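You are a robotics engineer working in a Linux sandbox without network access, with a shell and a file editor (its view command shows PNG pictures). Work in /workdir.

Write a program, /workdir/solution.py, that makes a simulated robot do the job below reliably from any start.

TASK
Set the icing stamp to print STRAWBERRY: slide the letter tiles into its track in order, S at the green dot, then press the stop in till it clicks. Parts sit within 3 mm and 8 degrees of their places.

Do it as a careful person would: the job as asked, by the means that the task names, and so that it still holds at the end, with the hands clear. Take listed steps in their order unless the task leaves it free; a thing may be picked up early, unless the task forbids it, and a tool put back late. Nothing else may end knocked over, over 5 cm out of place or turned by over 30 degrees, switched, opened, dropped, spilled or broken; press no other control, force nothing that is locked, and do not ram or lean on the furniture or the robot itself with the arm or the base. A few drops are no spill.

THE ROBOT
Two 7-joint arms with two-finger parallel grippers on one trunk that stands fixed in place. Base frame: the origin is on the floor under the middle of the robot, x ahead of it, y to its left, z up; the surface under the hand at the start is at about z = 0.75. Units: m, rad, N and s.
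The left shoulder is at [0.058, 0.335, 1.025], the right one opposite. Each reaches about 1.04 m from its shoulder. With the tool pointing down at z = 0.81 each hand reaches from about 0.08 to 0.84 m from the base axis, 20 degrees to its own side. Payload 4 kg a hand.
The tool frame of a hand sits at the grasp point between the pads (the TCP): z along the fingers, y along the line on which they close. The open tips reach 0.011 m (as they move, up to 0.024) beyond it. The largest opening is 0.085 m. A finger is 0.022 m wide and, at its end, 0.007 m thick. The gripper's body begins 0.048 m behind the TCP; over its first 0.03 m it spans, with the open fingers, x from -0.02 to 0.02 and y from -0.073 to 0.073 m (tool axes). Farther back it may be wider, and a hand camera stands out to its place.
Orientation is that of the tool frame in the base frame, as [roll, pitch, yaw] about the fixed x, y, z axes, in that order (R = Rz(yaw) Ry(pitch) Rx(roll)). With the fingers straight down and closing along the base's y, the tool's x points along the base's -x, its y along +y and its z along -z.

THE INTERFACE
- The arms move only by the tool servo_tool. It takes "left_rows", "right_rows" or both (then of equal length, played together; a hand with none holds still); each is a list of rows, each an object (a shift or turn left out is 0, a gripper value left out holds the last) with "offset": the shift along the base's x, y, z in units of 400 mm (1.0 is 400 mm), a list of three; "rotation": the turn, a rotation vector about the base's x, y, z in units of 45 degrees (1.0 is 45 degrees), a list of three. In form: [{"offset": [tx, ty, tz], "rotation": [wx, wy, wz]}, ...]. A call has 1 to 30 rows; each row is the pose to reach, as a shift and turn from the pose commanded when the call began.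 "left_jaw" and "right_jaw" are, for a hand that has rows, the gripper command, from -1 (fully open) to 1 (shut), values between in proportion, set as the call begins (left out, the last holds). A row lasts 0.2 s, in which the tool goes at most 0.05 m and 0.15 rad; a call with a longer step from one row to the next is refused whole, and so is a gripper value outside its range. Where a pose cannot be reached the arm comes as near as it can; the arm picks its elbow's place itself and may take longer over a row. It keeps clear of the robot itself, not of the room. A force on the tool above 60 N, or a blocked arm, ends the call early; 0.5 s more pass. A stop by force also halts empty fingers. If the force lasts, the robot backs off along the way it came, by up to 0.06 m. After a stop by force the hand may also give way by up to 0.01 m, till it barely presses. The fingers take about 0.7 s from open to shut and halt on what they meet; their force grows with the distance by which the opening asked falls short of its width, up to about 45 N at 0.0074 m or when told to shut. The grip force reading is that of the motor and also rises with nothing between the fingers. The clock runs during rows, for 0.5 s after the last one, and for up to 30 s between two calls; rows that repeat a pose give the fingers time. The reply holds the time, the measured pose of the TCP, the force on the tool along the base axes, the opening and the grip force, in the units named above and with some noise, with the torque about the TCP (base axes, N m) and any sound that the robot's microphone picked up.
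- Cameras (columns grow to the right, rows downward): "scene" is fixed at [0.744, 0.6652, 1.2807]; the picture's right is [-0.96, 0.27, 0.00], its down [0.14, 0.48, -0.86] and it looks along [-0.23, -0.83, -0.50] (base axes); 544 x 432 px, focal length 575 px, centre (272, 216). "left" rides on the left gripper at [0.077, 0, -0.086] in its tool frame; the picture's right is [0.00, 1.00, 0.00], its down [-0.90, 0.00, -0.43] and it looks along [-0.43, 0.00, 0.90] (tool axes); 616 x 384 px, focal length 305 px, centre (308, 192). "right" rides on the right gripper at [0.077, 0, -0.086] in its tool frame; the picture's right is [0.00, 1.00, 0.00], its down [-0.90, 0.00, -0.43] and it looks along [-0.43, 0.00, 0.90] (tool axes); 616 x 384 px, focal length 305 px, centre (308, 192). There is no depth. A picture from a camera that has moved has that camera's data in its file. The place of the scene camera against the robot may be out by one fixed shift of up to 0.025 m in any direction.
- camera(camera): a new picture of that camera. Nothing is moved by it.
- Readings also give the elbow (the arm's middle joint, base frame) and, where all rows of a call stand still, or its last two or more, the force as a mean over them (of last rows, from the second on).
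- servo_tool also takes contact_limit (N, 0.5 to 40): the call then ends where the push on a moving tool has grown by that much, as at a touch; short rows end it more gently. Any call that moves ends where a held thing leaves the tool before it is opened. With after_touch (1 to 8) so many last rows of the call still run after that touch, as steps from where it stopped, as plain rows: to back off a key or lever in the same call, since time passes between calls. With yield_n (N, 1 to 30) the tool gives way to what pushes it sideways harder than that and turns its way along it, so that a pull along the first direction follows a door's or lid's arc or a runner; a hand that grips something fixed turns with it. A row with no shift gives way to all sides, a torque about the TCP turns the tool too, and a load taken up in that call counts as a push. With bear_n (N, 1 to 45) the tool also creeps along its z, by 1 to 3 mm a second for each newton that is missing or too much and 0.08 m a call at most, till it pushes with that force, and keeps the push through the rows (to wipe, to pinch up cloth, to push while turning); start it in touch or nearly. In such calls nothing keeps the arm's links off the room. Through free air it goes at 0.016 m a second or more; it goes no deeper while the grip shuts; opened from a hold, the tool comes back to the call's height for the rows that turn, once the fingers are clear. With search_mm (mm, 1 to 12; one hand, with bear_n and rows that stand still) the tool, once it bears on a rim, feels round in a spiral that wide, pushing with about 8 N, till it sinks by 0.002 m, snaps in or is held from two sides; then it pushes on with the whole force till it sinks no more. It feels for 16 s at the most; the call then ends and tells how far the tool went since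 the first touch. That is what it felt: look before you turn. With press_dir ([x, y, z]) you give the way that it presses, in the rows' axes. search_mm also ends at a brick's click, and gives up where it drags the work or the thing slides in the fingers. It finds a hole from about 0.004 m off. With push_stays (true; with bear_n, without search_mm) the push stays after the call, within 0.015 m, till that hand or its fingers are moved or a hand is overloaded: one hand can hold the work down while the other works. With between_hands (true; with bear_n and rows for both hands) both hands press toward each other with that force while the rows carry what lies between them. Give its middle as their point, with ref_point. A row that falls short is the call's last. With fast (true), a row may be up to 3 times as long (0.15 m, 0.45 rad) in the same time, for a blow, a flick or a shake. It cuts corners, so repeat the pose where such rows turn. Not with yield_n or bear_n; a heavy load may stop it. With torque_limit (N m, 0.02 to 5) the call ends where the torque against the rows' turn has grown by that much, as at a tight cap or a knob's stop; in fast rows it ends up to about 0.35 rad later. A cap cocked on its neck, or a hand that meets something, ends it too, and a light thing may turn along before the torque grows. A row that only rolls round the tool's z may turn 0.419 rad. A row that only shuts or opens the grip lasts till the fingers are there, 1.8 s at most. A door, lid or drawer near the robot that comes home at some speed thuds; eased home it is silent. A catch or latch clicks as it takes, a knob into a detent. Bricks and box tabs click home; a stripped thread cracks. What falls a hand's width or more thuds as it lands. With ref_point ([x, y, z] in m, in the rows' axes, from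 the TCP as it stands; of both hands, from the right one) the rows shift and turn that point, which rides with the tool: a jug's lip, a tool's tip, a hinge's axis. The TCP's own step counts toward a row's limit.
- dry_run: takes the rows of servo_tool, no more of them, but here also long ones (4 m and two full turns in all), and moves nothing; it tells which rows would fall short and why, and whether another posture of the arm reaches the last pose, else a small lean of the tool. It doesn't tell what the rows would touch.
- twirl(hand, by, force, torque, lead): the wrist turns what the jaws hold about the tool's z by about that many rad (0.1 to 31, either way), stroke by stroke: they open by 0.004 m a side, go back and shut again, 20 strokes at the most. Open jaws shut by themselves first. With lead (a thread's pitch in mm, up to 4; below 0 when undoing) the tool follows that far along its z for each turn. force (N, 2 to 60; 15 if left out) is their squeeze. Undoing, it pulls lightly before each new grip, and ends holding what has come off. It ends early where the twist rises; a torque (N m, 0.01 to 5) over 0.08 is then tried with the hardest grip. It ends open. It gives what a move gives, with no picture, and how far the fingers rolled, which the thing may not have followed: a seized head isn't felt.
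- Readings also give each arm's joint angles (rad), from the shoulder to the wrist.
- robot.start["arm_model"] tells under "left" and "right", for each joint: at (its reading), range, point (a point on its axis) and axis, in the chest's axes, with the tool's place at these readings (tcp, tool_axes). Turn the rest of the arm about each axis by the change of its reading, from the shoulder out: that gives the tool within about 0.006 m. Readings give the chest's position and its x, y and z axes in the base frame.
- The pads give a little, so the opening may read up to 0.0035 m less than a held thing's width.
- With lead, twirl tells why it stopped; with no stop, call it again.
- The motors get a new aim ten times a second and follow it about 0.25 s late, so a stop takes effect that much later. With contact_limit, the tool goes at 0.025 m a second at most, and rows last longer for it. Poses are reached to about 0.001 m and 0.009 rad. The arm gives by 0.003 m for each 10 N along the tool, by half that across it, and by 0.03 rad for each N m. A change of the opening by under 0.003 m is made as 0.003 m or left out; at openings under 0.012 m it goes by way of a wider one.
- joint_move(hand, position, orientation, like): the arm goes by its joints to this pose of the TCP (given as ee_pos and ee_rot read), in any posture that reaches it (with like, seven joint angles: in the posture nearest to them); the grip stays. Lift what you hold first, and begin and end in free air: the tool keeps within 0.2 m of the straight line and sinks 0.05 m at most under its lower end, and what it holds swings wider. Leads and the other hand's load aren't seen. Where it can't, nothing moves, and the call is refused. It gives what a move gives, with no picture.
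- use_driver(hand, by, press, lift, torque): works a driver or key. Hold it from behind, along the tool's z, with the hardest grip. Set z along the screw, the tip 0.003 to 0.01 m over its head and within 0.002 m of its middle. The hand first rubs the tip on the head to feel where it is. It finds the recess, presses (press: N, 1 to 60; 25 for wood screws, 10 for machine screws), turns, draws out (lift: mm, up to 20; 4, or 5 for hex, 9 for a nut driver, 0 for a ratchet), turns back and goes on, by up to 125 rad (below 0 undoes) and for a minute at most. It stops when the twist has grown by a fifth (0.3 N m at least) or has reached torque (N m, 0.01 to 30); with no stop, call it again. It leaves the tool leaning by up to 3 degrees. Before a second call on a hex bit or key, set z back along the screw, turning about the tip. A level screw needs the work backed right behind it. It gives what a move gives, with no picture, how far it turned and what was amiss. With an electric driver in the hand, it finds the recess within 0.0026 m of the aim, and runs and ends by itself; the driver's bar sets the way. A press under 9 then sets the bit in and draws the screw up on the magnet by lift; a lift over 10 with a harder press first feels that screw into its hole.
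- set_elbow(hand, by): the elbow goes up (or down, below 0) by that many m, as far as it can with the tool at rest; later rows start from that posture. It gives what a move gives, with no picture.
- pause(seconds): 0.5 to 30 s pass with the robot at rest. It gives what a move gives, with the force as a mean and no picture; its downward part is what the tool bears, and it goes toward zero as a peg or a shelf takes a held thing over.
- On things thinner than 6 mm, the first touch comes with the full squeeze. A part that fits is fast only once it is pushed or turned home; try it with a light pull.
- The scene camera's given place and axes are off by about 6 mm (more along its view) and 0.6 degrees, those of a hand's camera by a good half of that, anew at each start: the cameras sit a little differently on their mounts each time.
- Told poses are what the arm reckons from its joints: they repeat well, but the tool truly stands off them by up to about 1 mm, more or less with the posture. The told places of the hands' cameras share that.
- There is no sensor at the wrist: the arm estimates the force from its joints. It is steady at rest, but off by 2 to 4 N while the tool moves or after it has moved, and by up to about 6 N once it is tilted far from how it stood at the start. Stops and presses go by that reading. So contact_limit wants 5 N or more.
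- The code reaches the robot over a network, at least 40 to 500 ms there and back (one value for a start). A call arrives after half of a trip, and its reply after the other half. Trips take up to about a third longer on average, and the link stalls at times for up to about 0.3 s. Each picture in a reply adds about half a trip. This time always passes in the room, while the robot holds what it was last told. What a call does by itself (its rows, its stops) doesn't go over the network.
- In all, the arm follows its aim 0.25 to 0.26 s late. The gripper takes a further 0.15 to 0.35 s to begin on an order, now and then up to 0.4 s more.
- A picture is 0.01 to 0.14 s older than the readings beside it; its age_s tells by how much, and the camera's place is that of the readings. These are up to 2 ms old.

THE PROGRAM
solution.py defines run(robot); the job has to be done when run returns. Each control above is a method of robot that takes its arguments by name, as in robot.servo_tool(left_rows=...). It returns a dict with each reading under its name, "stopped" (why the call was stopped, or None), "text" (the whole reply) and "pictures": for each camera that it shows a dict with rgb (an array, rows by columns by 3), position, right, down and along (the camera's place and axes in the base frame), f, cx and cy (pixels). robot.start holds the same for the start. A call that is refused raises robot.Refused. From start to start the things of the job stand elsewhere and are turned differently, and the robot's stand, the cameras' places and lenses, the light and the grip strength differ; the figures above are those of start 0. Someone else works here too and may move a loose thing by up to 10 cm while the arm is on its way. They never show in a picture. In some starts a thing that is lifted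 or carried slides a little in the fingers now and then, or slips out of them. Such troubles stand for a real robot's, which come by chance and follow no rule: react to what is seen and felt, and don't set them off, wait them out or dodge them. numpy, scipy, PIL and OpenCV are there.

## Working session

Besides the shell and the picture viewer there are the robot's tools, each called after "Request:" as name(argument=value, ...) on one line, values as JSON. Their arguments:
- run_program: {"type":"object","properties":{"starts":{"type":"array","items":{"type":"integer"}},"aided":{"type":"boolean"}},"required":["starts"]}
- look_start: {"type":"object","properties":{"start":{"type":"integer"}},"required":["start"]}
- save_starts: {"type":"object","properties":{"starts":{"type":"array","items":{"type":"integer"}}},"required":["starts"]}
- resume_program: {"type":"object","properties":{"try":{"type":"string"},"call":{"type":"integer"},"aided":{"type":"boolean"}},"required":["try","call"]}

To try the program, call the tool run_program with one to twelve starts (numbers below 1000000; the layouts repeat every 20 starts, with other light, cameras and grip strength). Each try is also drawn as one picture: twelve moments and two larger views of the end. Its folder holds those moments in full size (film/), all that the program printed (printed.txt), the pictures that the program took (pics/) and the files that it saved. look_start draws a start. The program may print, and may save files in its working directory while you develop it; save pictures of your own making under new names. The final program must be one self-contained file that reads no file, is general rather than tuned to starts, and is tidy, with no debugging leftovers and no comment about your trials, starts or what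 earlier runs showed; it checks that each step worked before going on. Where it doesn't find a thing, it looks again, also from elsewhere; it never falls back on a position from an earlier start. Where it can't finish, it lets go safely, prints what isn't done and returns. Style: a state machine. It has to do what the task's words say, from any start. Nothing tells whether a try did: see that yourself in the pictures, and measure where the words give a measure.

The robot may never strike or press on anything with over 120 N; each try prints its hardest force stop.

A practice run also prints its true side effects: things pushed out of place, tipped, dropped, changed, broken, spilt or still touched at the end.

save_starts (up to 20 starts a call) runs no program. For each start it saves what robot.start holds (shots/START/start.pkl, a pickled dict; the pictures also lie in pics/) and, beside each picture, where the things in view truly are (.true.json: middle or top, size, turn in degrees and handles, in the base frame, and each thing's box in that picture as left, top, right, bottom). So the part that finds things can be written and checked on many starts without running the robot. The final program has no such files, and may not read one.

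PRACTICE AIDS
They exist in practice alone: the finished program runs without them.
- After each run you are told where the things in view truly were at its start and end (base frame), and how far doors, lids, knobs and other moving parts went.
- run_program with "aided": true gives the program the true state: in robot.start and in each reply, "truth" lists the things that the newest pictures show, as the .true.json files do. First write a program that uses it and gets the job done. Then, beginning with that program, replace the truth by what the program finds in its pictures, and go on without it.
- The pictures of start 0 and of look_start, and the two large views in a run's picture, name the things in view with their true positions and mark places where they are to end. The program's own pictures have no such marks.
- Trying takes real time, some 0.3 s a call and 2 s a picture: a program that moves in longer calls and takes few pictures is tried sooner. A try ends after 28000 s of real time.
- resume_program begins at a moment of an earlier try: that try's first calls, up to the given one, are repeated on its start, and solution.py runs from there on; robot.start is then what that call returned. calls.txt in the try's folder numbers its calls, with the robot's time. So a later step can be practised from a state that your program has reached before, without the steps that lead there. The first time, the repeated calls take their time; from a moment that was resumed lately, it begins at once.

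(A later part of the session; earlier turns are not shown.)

View /workdir/pics/z.png

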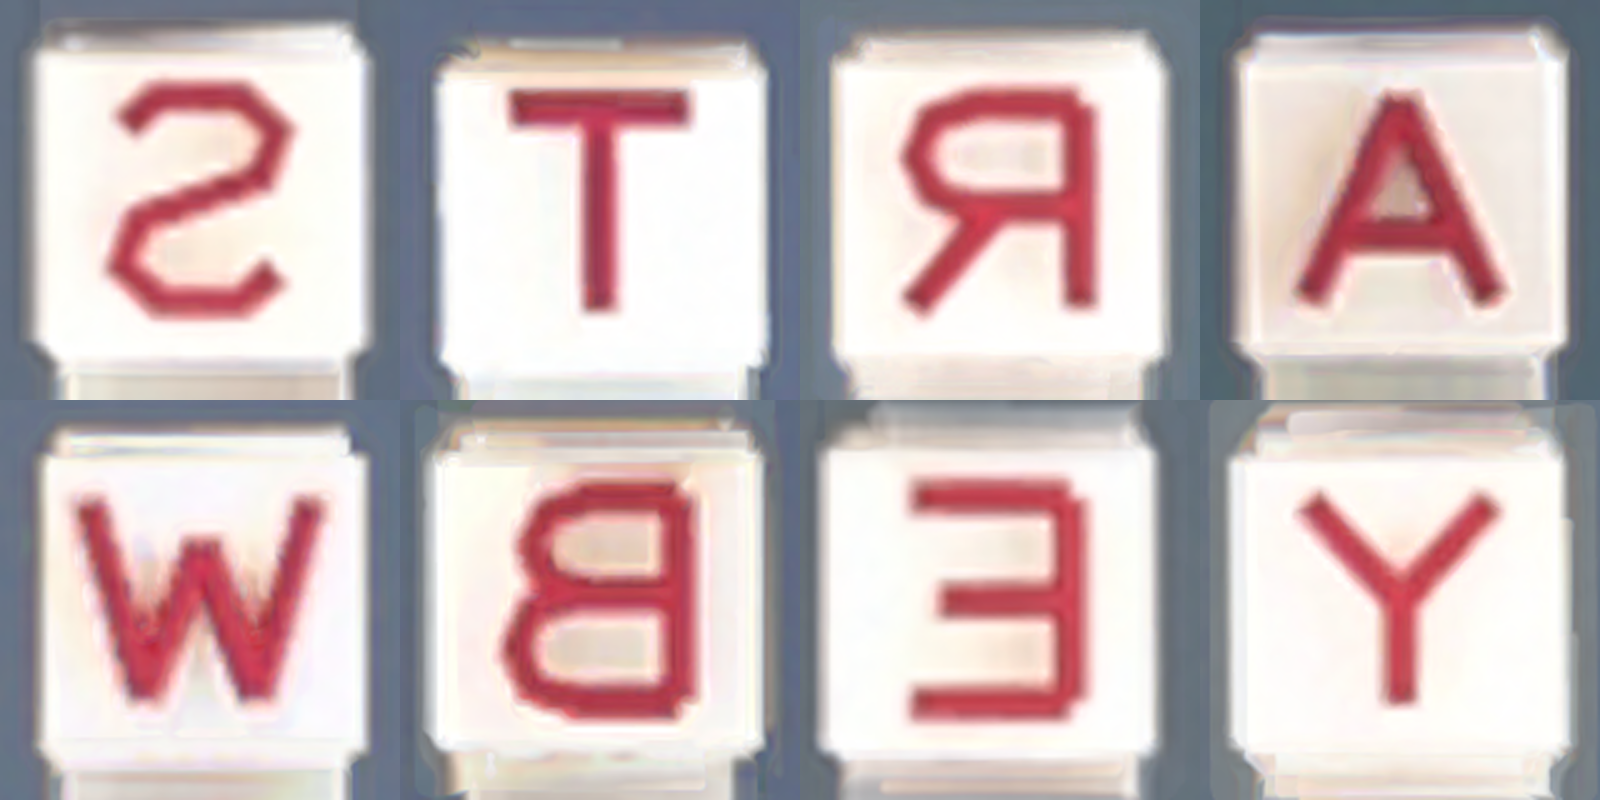

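```bash
cd /workdir && ls && ls dev runs && cat dev/base.py && cat dev/aided.py
```

```text
dev
pics
runs
shots
solution.py
start0
survey.py
dev:
aided.py
base.py
cal004.npy
cal1.py
geo.py
glyphs.py
meanglyph.pkl
mont.py
tri.py

runs:
002_start1
003_start0
004_start2
005_start0
006_start0
007_start0
008_start1
008_start12
008_start19
008_start4
008_start5
008_start6
import numpy as np, cv2, pickle
from scipy.spatial.transform import Rotation as Rot
np.set_printoptions(precision=4,suppress=True,linewidth=150)
def Rz(a): return Rot.from_euler('z',a).as_matrix()
def Ry(a): return Rot.from_euler('y',a).as_matrix()
def wrap(a): return (a+np.pi)%(2*np.pi)-np.pi
def toolR(h,t): return Rz(h)@Ry(-t)@np.diag([1.,-1,-1])
def dirv(h): return np.array([np.cos(h),np.sin(h),0])
CAM=np.array([0.077,0,-0.086]); TIP=0.0235; TILT=np.radians(26); UP=np.array([0,0,1.])
class Arm:
    def __init__(s,robot,side,sh):
        s.robot=robot; s.side=side; s.sh=sh; s.shoulder=np.array([0.058,0.335 if side=='left' else -0.335,1.025])
        m=robot.start['arm_model'][side]; s.sign=np.sign(m['axis'][6][2])
        s.ce=np.array(s.g('ee_pos')); s.cR=s.R
    def g(s,k): return s.sh['last'][s.side+'_'+k]
    @property
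    def R(s): return Rot.from_euler('xyz',s.g('ee_rot')).as_matrix()
    @property
    def p(s): return np.array(s.g('ee_pos'))+s.R[:,2]*TIP
    @property
    def cp(s): return s.ce+s.cR[:,2]*TIP
    def ht(s):
        R=s.cR; h=np.arctan2(R[0,1],-R[1,1]); w=s.p-R[:,2]*0.333-s.shoulder
        g=np.arctan2(w[1],w[0])+s.sign*s.g('joint angles')[6]; h=g+wrap(h-g)
        return h,np.arctan2(R[2,0],-R[2,2])
    def reach(s,p,h,t=TILT):
        w=p-toolR(h,t)[:,2]*0.333-s.shoulder
        return np.linalg.norm(w), h-np.arctan2(w[1],w[0])
    def ok(s,p,h,t=TILT):
        d,j=s.reach(p,h,t); return 0.33<d<0.715 and abs(j)<2.5
    def go(s,p=None,h=None,t=None,width=None,step=0.04,rstep=0.13,hold=0,**kw):
        h0,t0=s.ht(); p=s.cp if p is None else np.array(p,float); h=h0 if h is None else h; t=t0 if t is None else t
        while True:
            p0=s.cp; R0=s.cR; h0,t0=s.ht(); e0=s.ce
            n=max(1,int(np.ceil(max(np.linalg.norm(p-p0)/step,np.hypot(h-h0,t-t0)/rstep))))
            m=min(n,22); rows=[]
            for i in range(1,m+1):
                k=i/n; R=toolR(h0+k*(h-h0),t0+k*(t-t0)); e=p0+k*(p-p0)-R[:,2]*TIP
                rows.append({'offset':list((e-e0)/0.4),'rotation':list(Rot.from_matrix(R@R0.T).as_rotvec()/(np.pi/4))})
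            if m==n: rows+=[rows[-1]]*hold
            a={s.side+'_rows':rows}
            if width is not None: a[s.side+'_jaw']=float(np.clip(1-2*width/0.085,-1,1))
            r=s.sh['last']=s.robot.servo_tool(**a,**kw)
            s.ce,s.cR=e,R
            extra=[l for l in r['text'].split('\n') if not l.startswith(('left','right','chest','clock','stopped'))]
            if extra or r['stopped']: print('  NOTE',r['clock'],s.side,(r['stopped'] or '')[:130],extra)
            de=np.array(s.g('ee_pos'))-e; dr=Rot.from_matrix(s.R@R.T).as_rotvec()
            s.sh['errs'].append(np.r_[de,dr,bool(r['stopped'])])
            if r['stopped'] or ((np.linalg.norm(de)>0.004 or np.linalg.norm(dr)>0.03) and not kw):
                print('  ERR',de,dr); s.ce=np.array(s.g('ee_pos')); s.cR=s.R; return r
            if not kw: s.ce=s.ce+0.2*de; s.cR=Rot.from_rotvec(0.2*dr).as_matrix()@s.cR
            if m==n: return r
    def info(s,tag): print(tag,'t',s.sh['last']['clock'],'p',s.p,'F',s.g('wrist_force'),'w',s.g('width'),s.g('grip_force'))
def run(robot):
    sh={'last':robot.start,'errs':[]}; A={k:Arm(robot,k,sh) for k in ('left','right')}; log=[]
    try: job(robot,sh,A,log)
    finally: pickle.dump({'log':log,'errs':sh['errs']},open('log.pkl','wb'))
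def job(robot,sh,A,log):
    def snap(a,tag=''):
        r=robot.camera(camera=a.side); r['state']={k:v for k,v in sh['last'].items() if k not in('truth','text')}; r['tag']=tag; r['side']=a.side; log.append(r); return r['truth']
    def get(tr,n): return [t for t in tr if t['name']==n]
    def near(tr,t): return min(get(tr,t['name']),key=lambda x:np.linalg.norm(np.array(x['centre'])-t['centre']),default=t)
    def pocket(st):
        a=np.radians(st['yaw']); return a,dirv(a),np.array(st['centre'][:2]+[0.75])
    def park(a): a.go(np.r_[a.cp[:2],max(a.cp[2],0.9)]); a.go([0.42,np.sign(a.shoulder[1])*0.5,1.0],0,TILT)
    tr=robot.start['truth']; st=get(tr,'icing stamp')[0]; a,u,c=pocket(st)
    hi=wrap(a+np.pi/2); flip=abs(hi)>np.pi/2; off=-np.pi/2 if flip else np.pi/2; hi=wrap(a+off)
    M=min(A.values(),key=lambda x:x.reach(c-u*0.1,hi)[0]); O=[x for x in A.values() if x is not M][0]
    park(O)
    things=[t for t in tr if 'tile' in t['name'] or 'stop' in t['name']]
    mid=np.mean([t['centre'] for t in things],0)
    for dy in (0.2,0.0,-0.15):
        M.go([0.62,c[1]*0.5+dy*np.sign(M.shoulder[1]),0.90],0,TILT,width=0.085); snap(M,'scan')
    for h,z in ((-1.2,0.85),(0,0.83),(1.0,0.85)):
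        M.go(np.r_[mid[:2],z]-dirv(h)*0.06,h,TILT); snap(M,'cal')
    cur=M
    def use(x):
        nonlocal cur
        if cur is not x: park(cur); x.go(np.r_[0.5,np.sign(x.shoulder[1])*0.2,0.9],0,TILT); cur=x
    def pick(x,t,h,w,z):
        use(x); x.go(np.r_[x.cp[:2],max(x.cp[2],0.83)])
        x.go(np.r_[t['centre'][:2],0.83]-dirv(h)*0.04,h,TILT,width=w+0.009); t2=near(snap(x,'pre'),t)
        if np.linalg.norm(np.array(t2['centre'])-t['centre'])>0.004 or abs(t2['yaw']-t['yaw'])>5 or t2['tilt']>5:
            print('MOVED',t,t2); t.update(t2); return False
        g=np.r_[t2['centre'][:2],z]+dirv(h)*0.002
        x.go(g+UP*0.035); x.go(g,h,TILT,step=0.01)
        x.go(g,h,TILT,width=0,hold=2); x.info('grip '+t['name'])
        r=x.go(g+UP*0.055,h,TILT,step=0.02); t3=near(snap(x,'held'),t); print('   held',t3['centre'],t3['yaw'],t3['tilt'],x.p,x.g('width'))
        if x.g('width')<0.012: t.update(t3); return False
        return True
    def clear(t,p,h):
        d=1
        for o in things:
            if o is t or o['centre'][2]>0.772: continue
            q=(np.array(o['centre'])-p)@Rz(h); d=min(d,np.hypot(max(abs(q[0])-0.012,0),max(abs(q[1])-0.022,0))-0.013)
        return d
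    def bring(t,stop):
        for k in range(6):
            t.update(near(robot.camera(camera='scene')['truth'],t)) if k else 0
            if t['tilt']>20: print('TIPPED',t); return False
            p=np.r_[t['centre'][:2],0.767]; y=np.radians(t['yaw']); z=0.7685 if stop else 0.7675
            hs=[wrap(y+off+j*np.pi/2) for j in range(4)]
            d=[h for h in (hs if stop else hs[:1]) if M.ok(p,h) and clear(t,p,h)>0.002 and abs(h)<1.7]
            if d:
                if pick(M,t,min(d,key=abs),0.026 if stop else 0.02,z): return True
                continue
            S=np.array([0.44,c[1]*0.5,0.767]); best=None
            for x in (M,O):
                for j,h in enumerate(hs):
                    h2=wrap(hi+j*np.pi/2) if not stop else hi
                    if x.ok(p,h) and x.ok(S,h2) and abs(h)<2.3:
                        cost=(x is O)*2+abs(h)+abs(h2)-min(clear(t,p,h),0.004)*1000
                        if best is None or cost<best[0]: best=(cost,x,h,h2)
            _,x,h,h2=best
            if not pick(x,t,h,0.026 if stop else 0.02,z): continue
            S[2]=z; r=x.go(S+UP*0.055,h2,TILT); t3=near(snap(x,'held2'),dict(t,centre=x.p)); print('   held2',t3['centre'],t3['yaw'],t3['tilt'],x.p,x.g('width'))
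            x.go(S+UP*0.01,h2,TILT,step=0.02);x.go(S+UP*0.001,h2,TILT,step=0.005); x.go(width=0.035,hold=2); x.go(S+UP*0.06); t.update(near(snap(x,'set'),dict(t,centre=S)))
    def look():
        nonlocal st,a,u,c,hi
        M.go(c-u*0.09+UP*0.08-dirv(hi)*0.04,hi,TILT); tt=snap(M,'stamp'); st=get(tt,'icing stamp')[0]; a,u,c=pocket(st); hi=wrap(a+off); return tt
    for i,n in enumerate('strawberry'):
        t=[x for x in things if x['name']==f'letter {n} tile' and x['centre'][2]<0.772][0]
        if not bring(t,False): return
        tt=look(); t3=near(tt,dict(t,centre=M.p)); print('   held3',t3['centre'],t3['yaw'],t3['tilt'],M.p,M.g('width'))
        f=dirv(hi); pk=c-u*0.1075+UP*0.0385+f*0.002
        M.go(pk+UP*0.014,hi,TILT,step=0.02)
        M.go(pk,hi,TILT,step=0.004,contact_limit=10); M.info('in')
        M.go(pk,hi,TILT,width=0.025,hold=2)
        x=min(-0.07,0.097-0.02*i-0.0135)
        M.go(pk+u*(x+0.1075+0.0025),hi,TILT,step=0.008)
        M.go(M.cp-u*0.002); M.go(M.cp+UP*0.025,step=0.015); t['centre']=[0,0,0.78]
        if i==9:
            b=c+u*(x-0.01-0.007-0.004)+f*0.002
            M.go(b+UP*0.06,hi,TILT,width=0,hold=2); M.go(b+UP*0.0385,hi,TILT,step=0.006,contact_limit=10)
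            M.go(c+u*(-0.093-0.007+0.001)+f*0.002+UP*0.0385,hi,TILT,step=0.003); M.info('home'); M.go(M.cp-u*0.003);M.go(M.cp+UP*0.03)
        if i in(0,4,8,9):
            tt=look(); print([(x['name'][7:8],x['centre'],x['yaw'],x['tilt']) for x in tt if 'stamp' in x['name'] or ('tile' in x['name'] and x['centre'][2]>0.77)])
    t=get(things,'end stop')[0]
    if not bring(t,True): return
    look(); f=dirv(hi); pk=c-u*0.1065+f*0.002
    M.go(pk+UP*0.06,hi,TILT,step=0.02); snap(M,'hover')
    M.go(pk+UP*0.0495,hi,TILT,step=0.003,contact_limit=8); M.info('stop in'); snap(M,'stopin')
    M.go(width=0.030,hold=2); M.go(pk+UP*0.07); print(get(look(),'end stop'))
    pk=c-u*0.108+f*0.009
    M.go(pk+UP*0.062,hi,TILT,width=0,hold=2); M.go(pk+UP*0.045,hi,TILT,step=0.003,contact_limit=6); M.info('touch')
    p=M.cp
    for k in range(1,12):
        r=M.go(p-UP*0.0015*k,hi,TILT,hold=2,contact_limit=40); M.info('press')
        if 'click' in r['text']: break
    M.go(pk+UP*0.08,hi,TILT); print(get(look(),'end stop'))
    M.go(c+UP*0.11-dirv(hi)*0.04,hi,TILT,width=0.085); snap(M,'final')
```

```bash
cd /workdir && cat dev/geo.py && cat dev/cal1.py && cat dev/mont.py
```

```text
import pickle,numpy as np,cv2
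from scipy.spatial.transform import Rotation as Rot
from scipy.optimize import least_squares
np.set_printoptions(precision=4,suppress=True,linewidth=150)
class V:
    def __init__(s,p,cal=np.zeros(6)):
        s.p=p; s.rgb=p['rgb']; s.R0=np.array([p['right'],p['down'],p['along']]).T
        u,_,vt=np.linalg.svd(s.R0); s.R0=u@vt; s.t0=np.array(p['position']); s.f=p['f']; s.c=np.array([p['cx'],p['cy']]); s.set(cal)
    def set(s,cal):
        s.t=s.t0+s.R0@cal[:3]; s.R=s.R0@Rot.from_rotvec(cal[3:6]).as_matrix()
    def proj(s,X):
        q=(np.asarray(X)-s.t)@s.R; return s.c+s.f*q[...,:2]/q[...,2:]
    def ray(s,uv):
        uv=np.asarray(uv,float); return np.concatenate([(uv-s.c)/s.f,np.ones(uv.shape[:-1]+(1,))],-1)@s.R.T
    def back(s,uv,z):
        r=s.ray(uv); return s.t+r*((z-s.t[2])/r[...,2:])
def redness(rgb):
    a=rgb.astype(np.float32)+8
    return (a[...,0]-a[...,1])/(a[...,0]+a[...,1])
import sys; sys.path.insert(0,'dev')
from geo import *
L=pickle.load(open('runs/004_start2/log.pkl','rb'))
vs=[V(r['pictures']['left']) for r in L]
tr=[t for t in L[0]['state']['truth']]
tiles={}
for r in L:
    for t in r['truth']:
        if 'tile' in t['name'] and t['name'][7]!='t': tiles[(t['name'][7],tuple(t['centre']))]=t
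tiles=list(tiles.values())
obs=[]
for i,v in enumerate(vs):
    m=(redness(v.rgb)>0.25).astype(np.uint8)
    n,lab,st,cen=cv2.connectedComponentsWithStats(m)
    for j,t in enumerate(tiles):
        X=np.array(t['centre'][:2]+[0.7745]); uv=v.proj(X); d=np.linalg.norm(X-v.t)
        if not(25<uv[0]<590 and 25<uv[1]<240): continue
        best=None
        for k in range(1,n):
            if st[k,4]>150*(0.12/d)**2 and st[k,4]<900*(0.12/d)**2 and np.linalg.norm(cen[k]-uv)<18: best=k
        if best: 
            ys,xs=np.nonzero(lab==best); obs.append((i,j,cen[best]))
print(len(obs))
def res(x):
    for v in vs: v.set(x[:6])
    P=x[6:].reshape(-1,2)
    r=[vs[i].proj(np.r_[P[j],0.7742])-uv for i,j,uv in obs]
    return np.r_[np.ravel(r),x[:3]/0.004*0.5,x[3:6]/0.006*0.5,(P-[t['centre'][:2] for t in tiles]).ravel()/0.002*0.5]
x0=np.r_[np.zeros(6),np.ravel([t['centre'][:2] for t in tiles])]
s=least_squares(res,x0,loss='soft_l1',x_scale=0.001)
print(s.x[:6],np.std(s.fun[:2*len(obs)]),(s.x-x0)[6:].reshape(-1,2))
np.save('dev/cal004.npy',s.x[:6])
# rectified letters
out=[]
for j,t in enumerate(tiles):
    row=[]
    for i,jj,uv in obs:
        if jj!=j: continue
        a=np.radians(t['yaw']); g=(np.arange(200)-99.5)*0.00015
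        X,Y=np.meshgrid(g,-g); P=np.stack([t['centre'][0]+np.cos(a)*X-np.sin(a)*Y,t['centre'][1]+np.sin(a)*X+np.cos(a)*Y,X*0+0.775],-1)
        q=vs[i].proj(P).astype(np.float32); row.append(cv2.remap(vs[i].rgb,q[...,0],q[...,1],cv2.INTER_CUBIC))
    row=(row+[np.zeros((200,200,3),np.uint8)]*6)[:5]; out.append(np.vstack(row))
cv2.imwrite('pics/z.png',np.hstack(out)[...,::-1])
import sys,cv2,numpy as np
out=sys.argv[1]; cols=int(sys.argv[2]); sc=float(sys.argv[3]); fs=sys.argv[4:]
ims=[]
for f in fs:
    im=cv2.imread(f); im=cv2.resize(im,None,fx=sc,fy=sc,interpolation=cv2.INTER_CUBIC if sc>1 else cv2.INTER_AREA)
    cv2.putText(im,'/'.join(f.split('/')[-3:]),(3,12),0,0.4,(0,255,255),1); ims.append(im)
H=max(i.shape[0] for i in ims);W=max(i.shape[1] for i in ims)
ims=[cv2.copyMakeBorder(i,0,H-i.shape[0],0,W-i.shape[1],0) for i in ims]
while len(ims)%cols: ims.append(ims[0]*0)
cv2.imwrite(out,np.vstack([np.hstack(ims[i:i+cols]) for i in range(0,len(ims),cols)]))
```

```bash
cd /workdir && python3 - <<'E'
import pickle,cv2,numpy as np
L=pickle.load(open('runs/008_start12/log.pkl','rb'))['log']
print([(i,r['tag'],r['side']) for i,r in enumerate(L)])
ims=[list(L[i]['pictures'].values())[0]['rgb'] for i in (0,1,2,3,4,6,7,8,len(L)-1)]
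cv2.imwrite('pics/z.png',np.vstack([np.hstack(ims[i:i+3]) for i in (0,3,6)])[...,::-1])
print(L[0]['truth'])
print({k:v for k,v in L[0]['pictures']['left'].items() if k!='rgb'})
E
cat shots/0/pics/*scene.true.json | head -c 1500; ls shots/0 shots/0/pics
```

```text
[(0, 'scan', 'left'), (1, 'scan', 'left'), (2, 'scan', 'left'), (3, 'cal', 'left'), (4, 'cal', 'left'), (5, 'cal', 'left'), (6, 'pre', 'left'), (7, 'held', 'left'), (8, 'stamp', 'left'), (9, 'stamp', 'left'), (10, 'pre', 'left'), (11, 'held', 'left'), (12, 'pre', 'left'), (13, 'held', 'left'), (14, 'stamp', 'left'), (15, 'pre', 'left'), (16, 'held', 'left'), (17, 'held2', 'left'), (18, 'set', 'left'), (19, 'pre', 'left'), (20, 'held', 'left'), (21, 'stamp', 'left'), (22, 'pre', 'left'), (23, 'held', 'left'), (24, 'stamp', 'left'), (25, 'pre', 'left'), (26, 'held', 'left'), (27, 'held2', 'left'), (28, 'set', 'left'), (29, 'pre', 'left'), (30, 'held', 'left'), (31, 'stamp', 'left'), (32, 'stamp', 'left'), (33, 'pre', 'left'), (34, 'held', 'left'), (35, 'held2', 'left'), (36, 'set', 'left')]
[{'name': 'icing stamp', 'centre': [0.687, -0.013, 0.767], 'size': [0.254, 0.044, 0.035], 'yaw': -89.0, 'tilt': 0, 'foot_top_z': [0.75, 0.785]}, {'name': 'letter s tile', 'centre': [0.634, -0.025, 0.762], 'size': [0.02, 0.026, 0.025], 'yaw': -90.0, 'tilt': 0, 'foot_top_z': [0.75, 0.775]}, {'name': 'letter t tile', 'centre': [0.59, 0.023, 0.762], 'size': [0.02, 0.026, 0.025], 'yaw': -40.0, 'tilt': 0, 'foot_top_z': [0.75, 0.775]}, {'name': 'letter r tile', 'centre': [0.611, -0.172, 0.762], 'size': [0.02, 0.026, 0.025], 'yaw': 130.0, 'tilt': 0, 'foot_top_z': [0.75, 0.775]}, {'name': 'letter a tile', 'centre': [0.748, -0.058, 0.762], 'size': [0.02, 0.026, 0.025], 'yaw': -102.0, 'tilt': 0, 'foot_top_z': [0.75, 0.775]}, {'name': 'letter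 w tile', 'centre': [0.553, -0.084, 0.762], 'size': [0.02, 0.026, 0.025], 'yaw': 162.0, 'tilt': 0, 'foot_top_z': [0.75, 0.775]}, {'name': 'letter b tile', 'centre': [0.541, 0.051, 0.762], 'size': [0.02, 0.026, 0.025], 'yaw': 26.0, 'tilt': 0, 'foot_top_z': [0.75, 0.775]}, {'name': 'letter e tile', 'centre': [0.616, -0.084, 0.762], 'size': [0.02, 0.026, 0.025], 'yaw': -66.0, 'tilt': 0, 'foot_top_z': [0.75, 0.775]}, {'name': 'letter r tile', 'centre': [0.535, -0.03, 0.762], 'size': [0.02, 0.026, 0.025], 'yaw': 94.0, 'tilt': 0, 'foot_top_z': [0.75, 0.775]}, {'name': 'letter r tile', 'centre': [0.741, 0.003, 0.762], 'size': [0.02, 0.026, 0.025], 'yaw': -98.0, 'tilt': 0, 'foot_top_z': [0.75, 0.775]}, {'name': 'letter y tile', 'centre': [0.534, -0.195, 0.762], 'size': [0.02, 0.026, 0.025], 'yaw': -19.0, 'tilt': 0, 'foot_top_z': [0.75, 0.775]}, {'name': 'end stop', 'centre': [0.559, -0.135, 0.76], 'size': [0.026, 0.026, 0.021], 'yaw': 99.0, 'tilt': 0, 'foot_top_z': [0.75, 0.771]}, {'name': 'icing scraper', 'centre': [0.658, 0.2, 0.756], 'size': [0.13, 0.085, 0.012], 'yaw': -82.0, 'tilt': 0, 'foot_top_z': [0.75, 0.762]}, {'name': 'strawberry puree jug', 'centre': [0.835, 0.365, 0.8], 'size': [0.115, 0.075, 0.1], 'yaw': -30.0, 'tilt': 0, 'foot_top_z': [0.75, 0.85], 'handles': [[0.881, 0.338, 0.814]]}, {'name': 'strawberry', 'centre': [0.691, 0.457, 0.767], 'size': [0.034, 0.027, 0.026], 'yaw': 172.0, 'tilt': 21, 'foot_top_z': [0.747, 0.787]}, {'name': 'side plate', 'centre': [0.7, 0.5, 0.76], 'size': [0.2, 0.197, 0.02], 'yaw': -90.0, 'tilt': 0, 'foot_top_z': [0.75, 0.77]}]
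{'position': array([0.642 , 0.1923, 1.0315]), 'right': array([-0.0015, -1.    , -0.0069]), 'down': array([-1.    ,  0.0015, -0.0053]), 'along': array([ 0.0053,  0.007 , -1.    ]), 'f': 305.3, 'cx': 308.0, 'cy': 192.0, 'age_s': 0.106}
{"time_s": 0.0, "things": [{"name": "icing stamp", "centre": [0.727, 0.084, 0.767], "size": [0.254, 0.044, 0.035], "yaw": -98.0, "tilt": 0, "foot_top_z": [0.75, 0.785], "box": [142, 264, 185, 420]}, {"name": "letter s tile", "centre": [0.655, 0.072, 0.762], "size": [0.02, 0.026, 0.025], "yaw": -91.0, "tilt": 0, "foot_top_z": [0.75, 0.775], "box": [209, 306, 230, 331]}, {"name": "letter t tile", "centre": [0.537, 0.12, 0.762], "size": [0.02, 0.026, 0.025], "yaw": -79.0, "tilt": 0, "foot_top_z": [0.75, 0.775], "box": [302, 313, 327, 339]}, {"name": "letter r tile", "centre": [0.581, -0.08, 0.762], "size": [0.02, 0.026, 0.025], "yaw": 15.0, "tilt": 0, "foot_top_z": [0.75, 0.775], "box": [238, 239, 256, 261]}, {"name": "letter a tile", "centre": [0.633, 0.179, 0.762], "size": [0.02, 0.026, 0.025], "yaw": -84.0, "tilt": 0, "foot_top_z": [0.75, 0.775], "box": [241, 358, 267, 387]}, {"name": "letter w tile", "centre": [0.554, 0.021, 0.762], "size": [0.02, 0.026, 0.025], "yaw": -45.0, "tilt": 0, "foot_top_z": [0.75, 0.775], "box": [271, 272, 291, 296]}, {"name": "letter b tile", "centre": [0.546, 0.167, 0.762], "size": [0.02, 0.026, 0.025], "yaw": 118.0, "tilt": 0, "foot_top_z": [0.75, 0.775], "box": [307, 337, 332, 366]}, {"name": "letter e tile", "centre": [0.635, -0.012, 0.762], "size": [0.02, 0.026, 0.025], "yaw": -54.0, "tilt": 0, "foot_top_z": [0.75, 0.775], "box": [211, 268, 233, 292]}, {"name": "letter r tile", "centre": [0.565, 0.073, 0.762], "size": [0.02, 0.026, 0.025], "yshots/0:
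pics
start.pkl

shots/0/pics:
000_left.json
000_left.png
000_left.true.json
000_right.json
000_right.png
000_right.true.json
000_scene.json
000_scene.png
000_scene.true.json
```

View /workdir/pics/z.png

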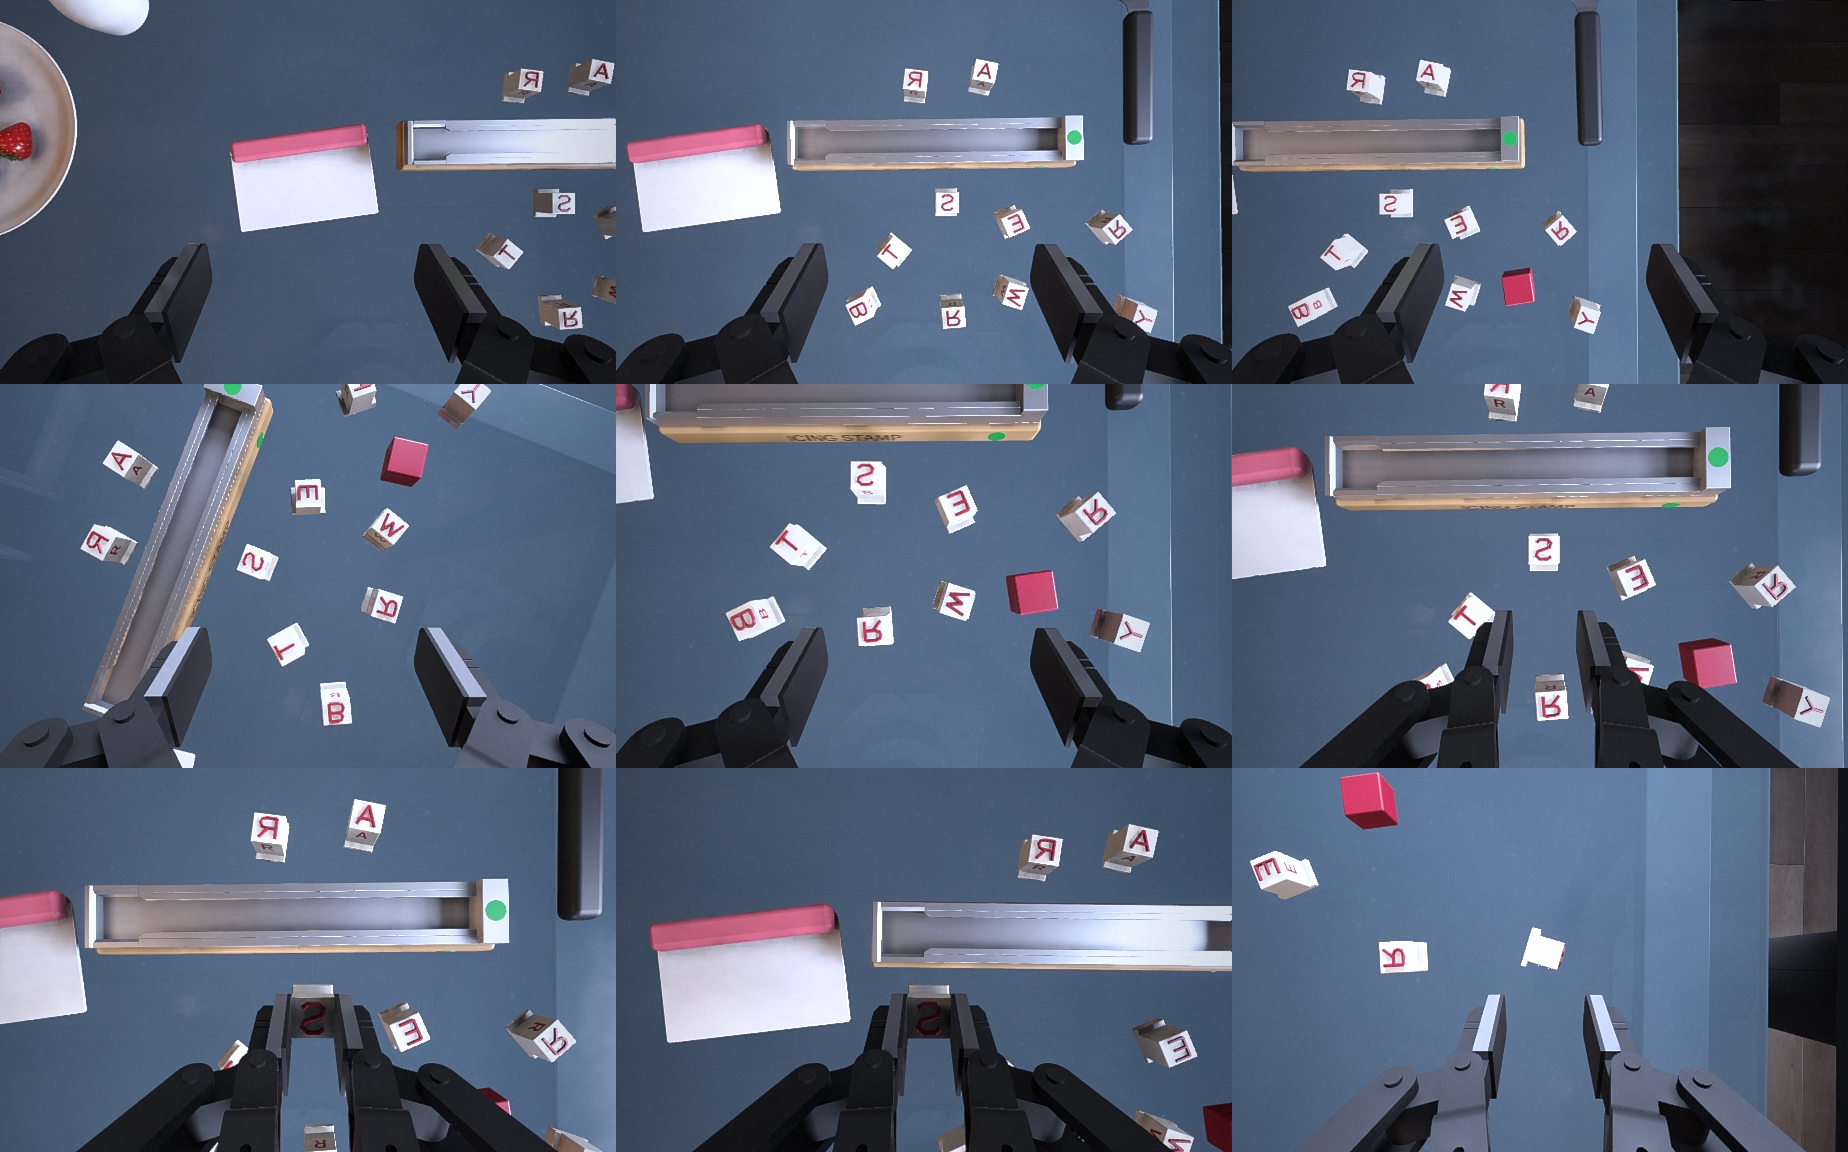

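```bash
cd /workdir && python3 - <<'E'
import pickle,cv2,numpy as np
ims=[]
for s in ('007_start0','008_start1','008_start4','008_start5','008_start6','008_start19'):
    L=pickle.load(open(f'runs/{s}/log.pkl','rb'))['log']
    st=[r for r in L if r['tag']=='stamp']
    for r in (L[1],st[len(st)//2]):
        ims.append(list(r['pictures'].values())[0]['rgb'])
cv2.imwrite('pics/z.png',np.vstack([np.hstack(ims[i:i+3]) for i in (0,3,6,9)])[...,::-1])
E
python3 dev/mont.py pics/z2.png 5 0.62 $(for i in $(seq 0 19); do echo shots/$i/pics/000_scene.png; done)
```

```text
(no output)
```

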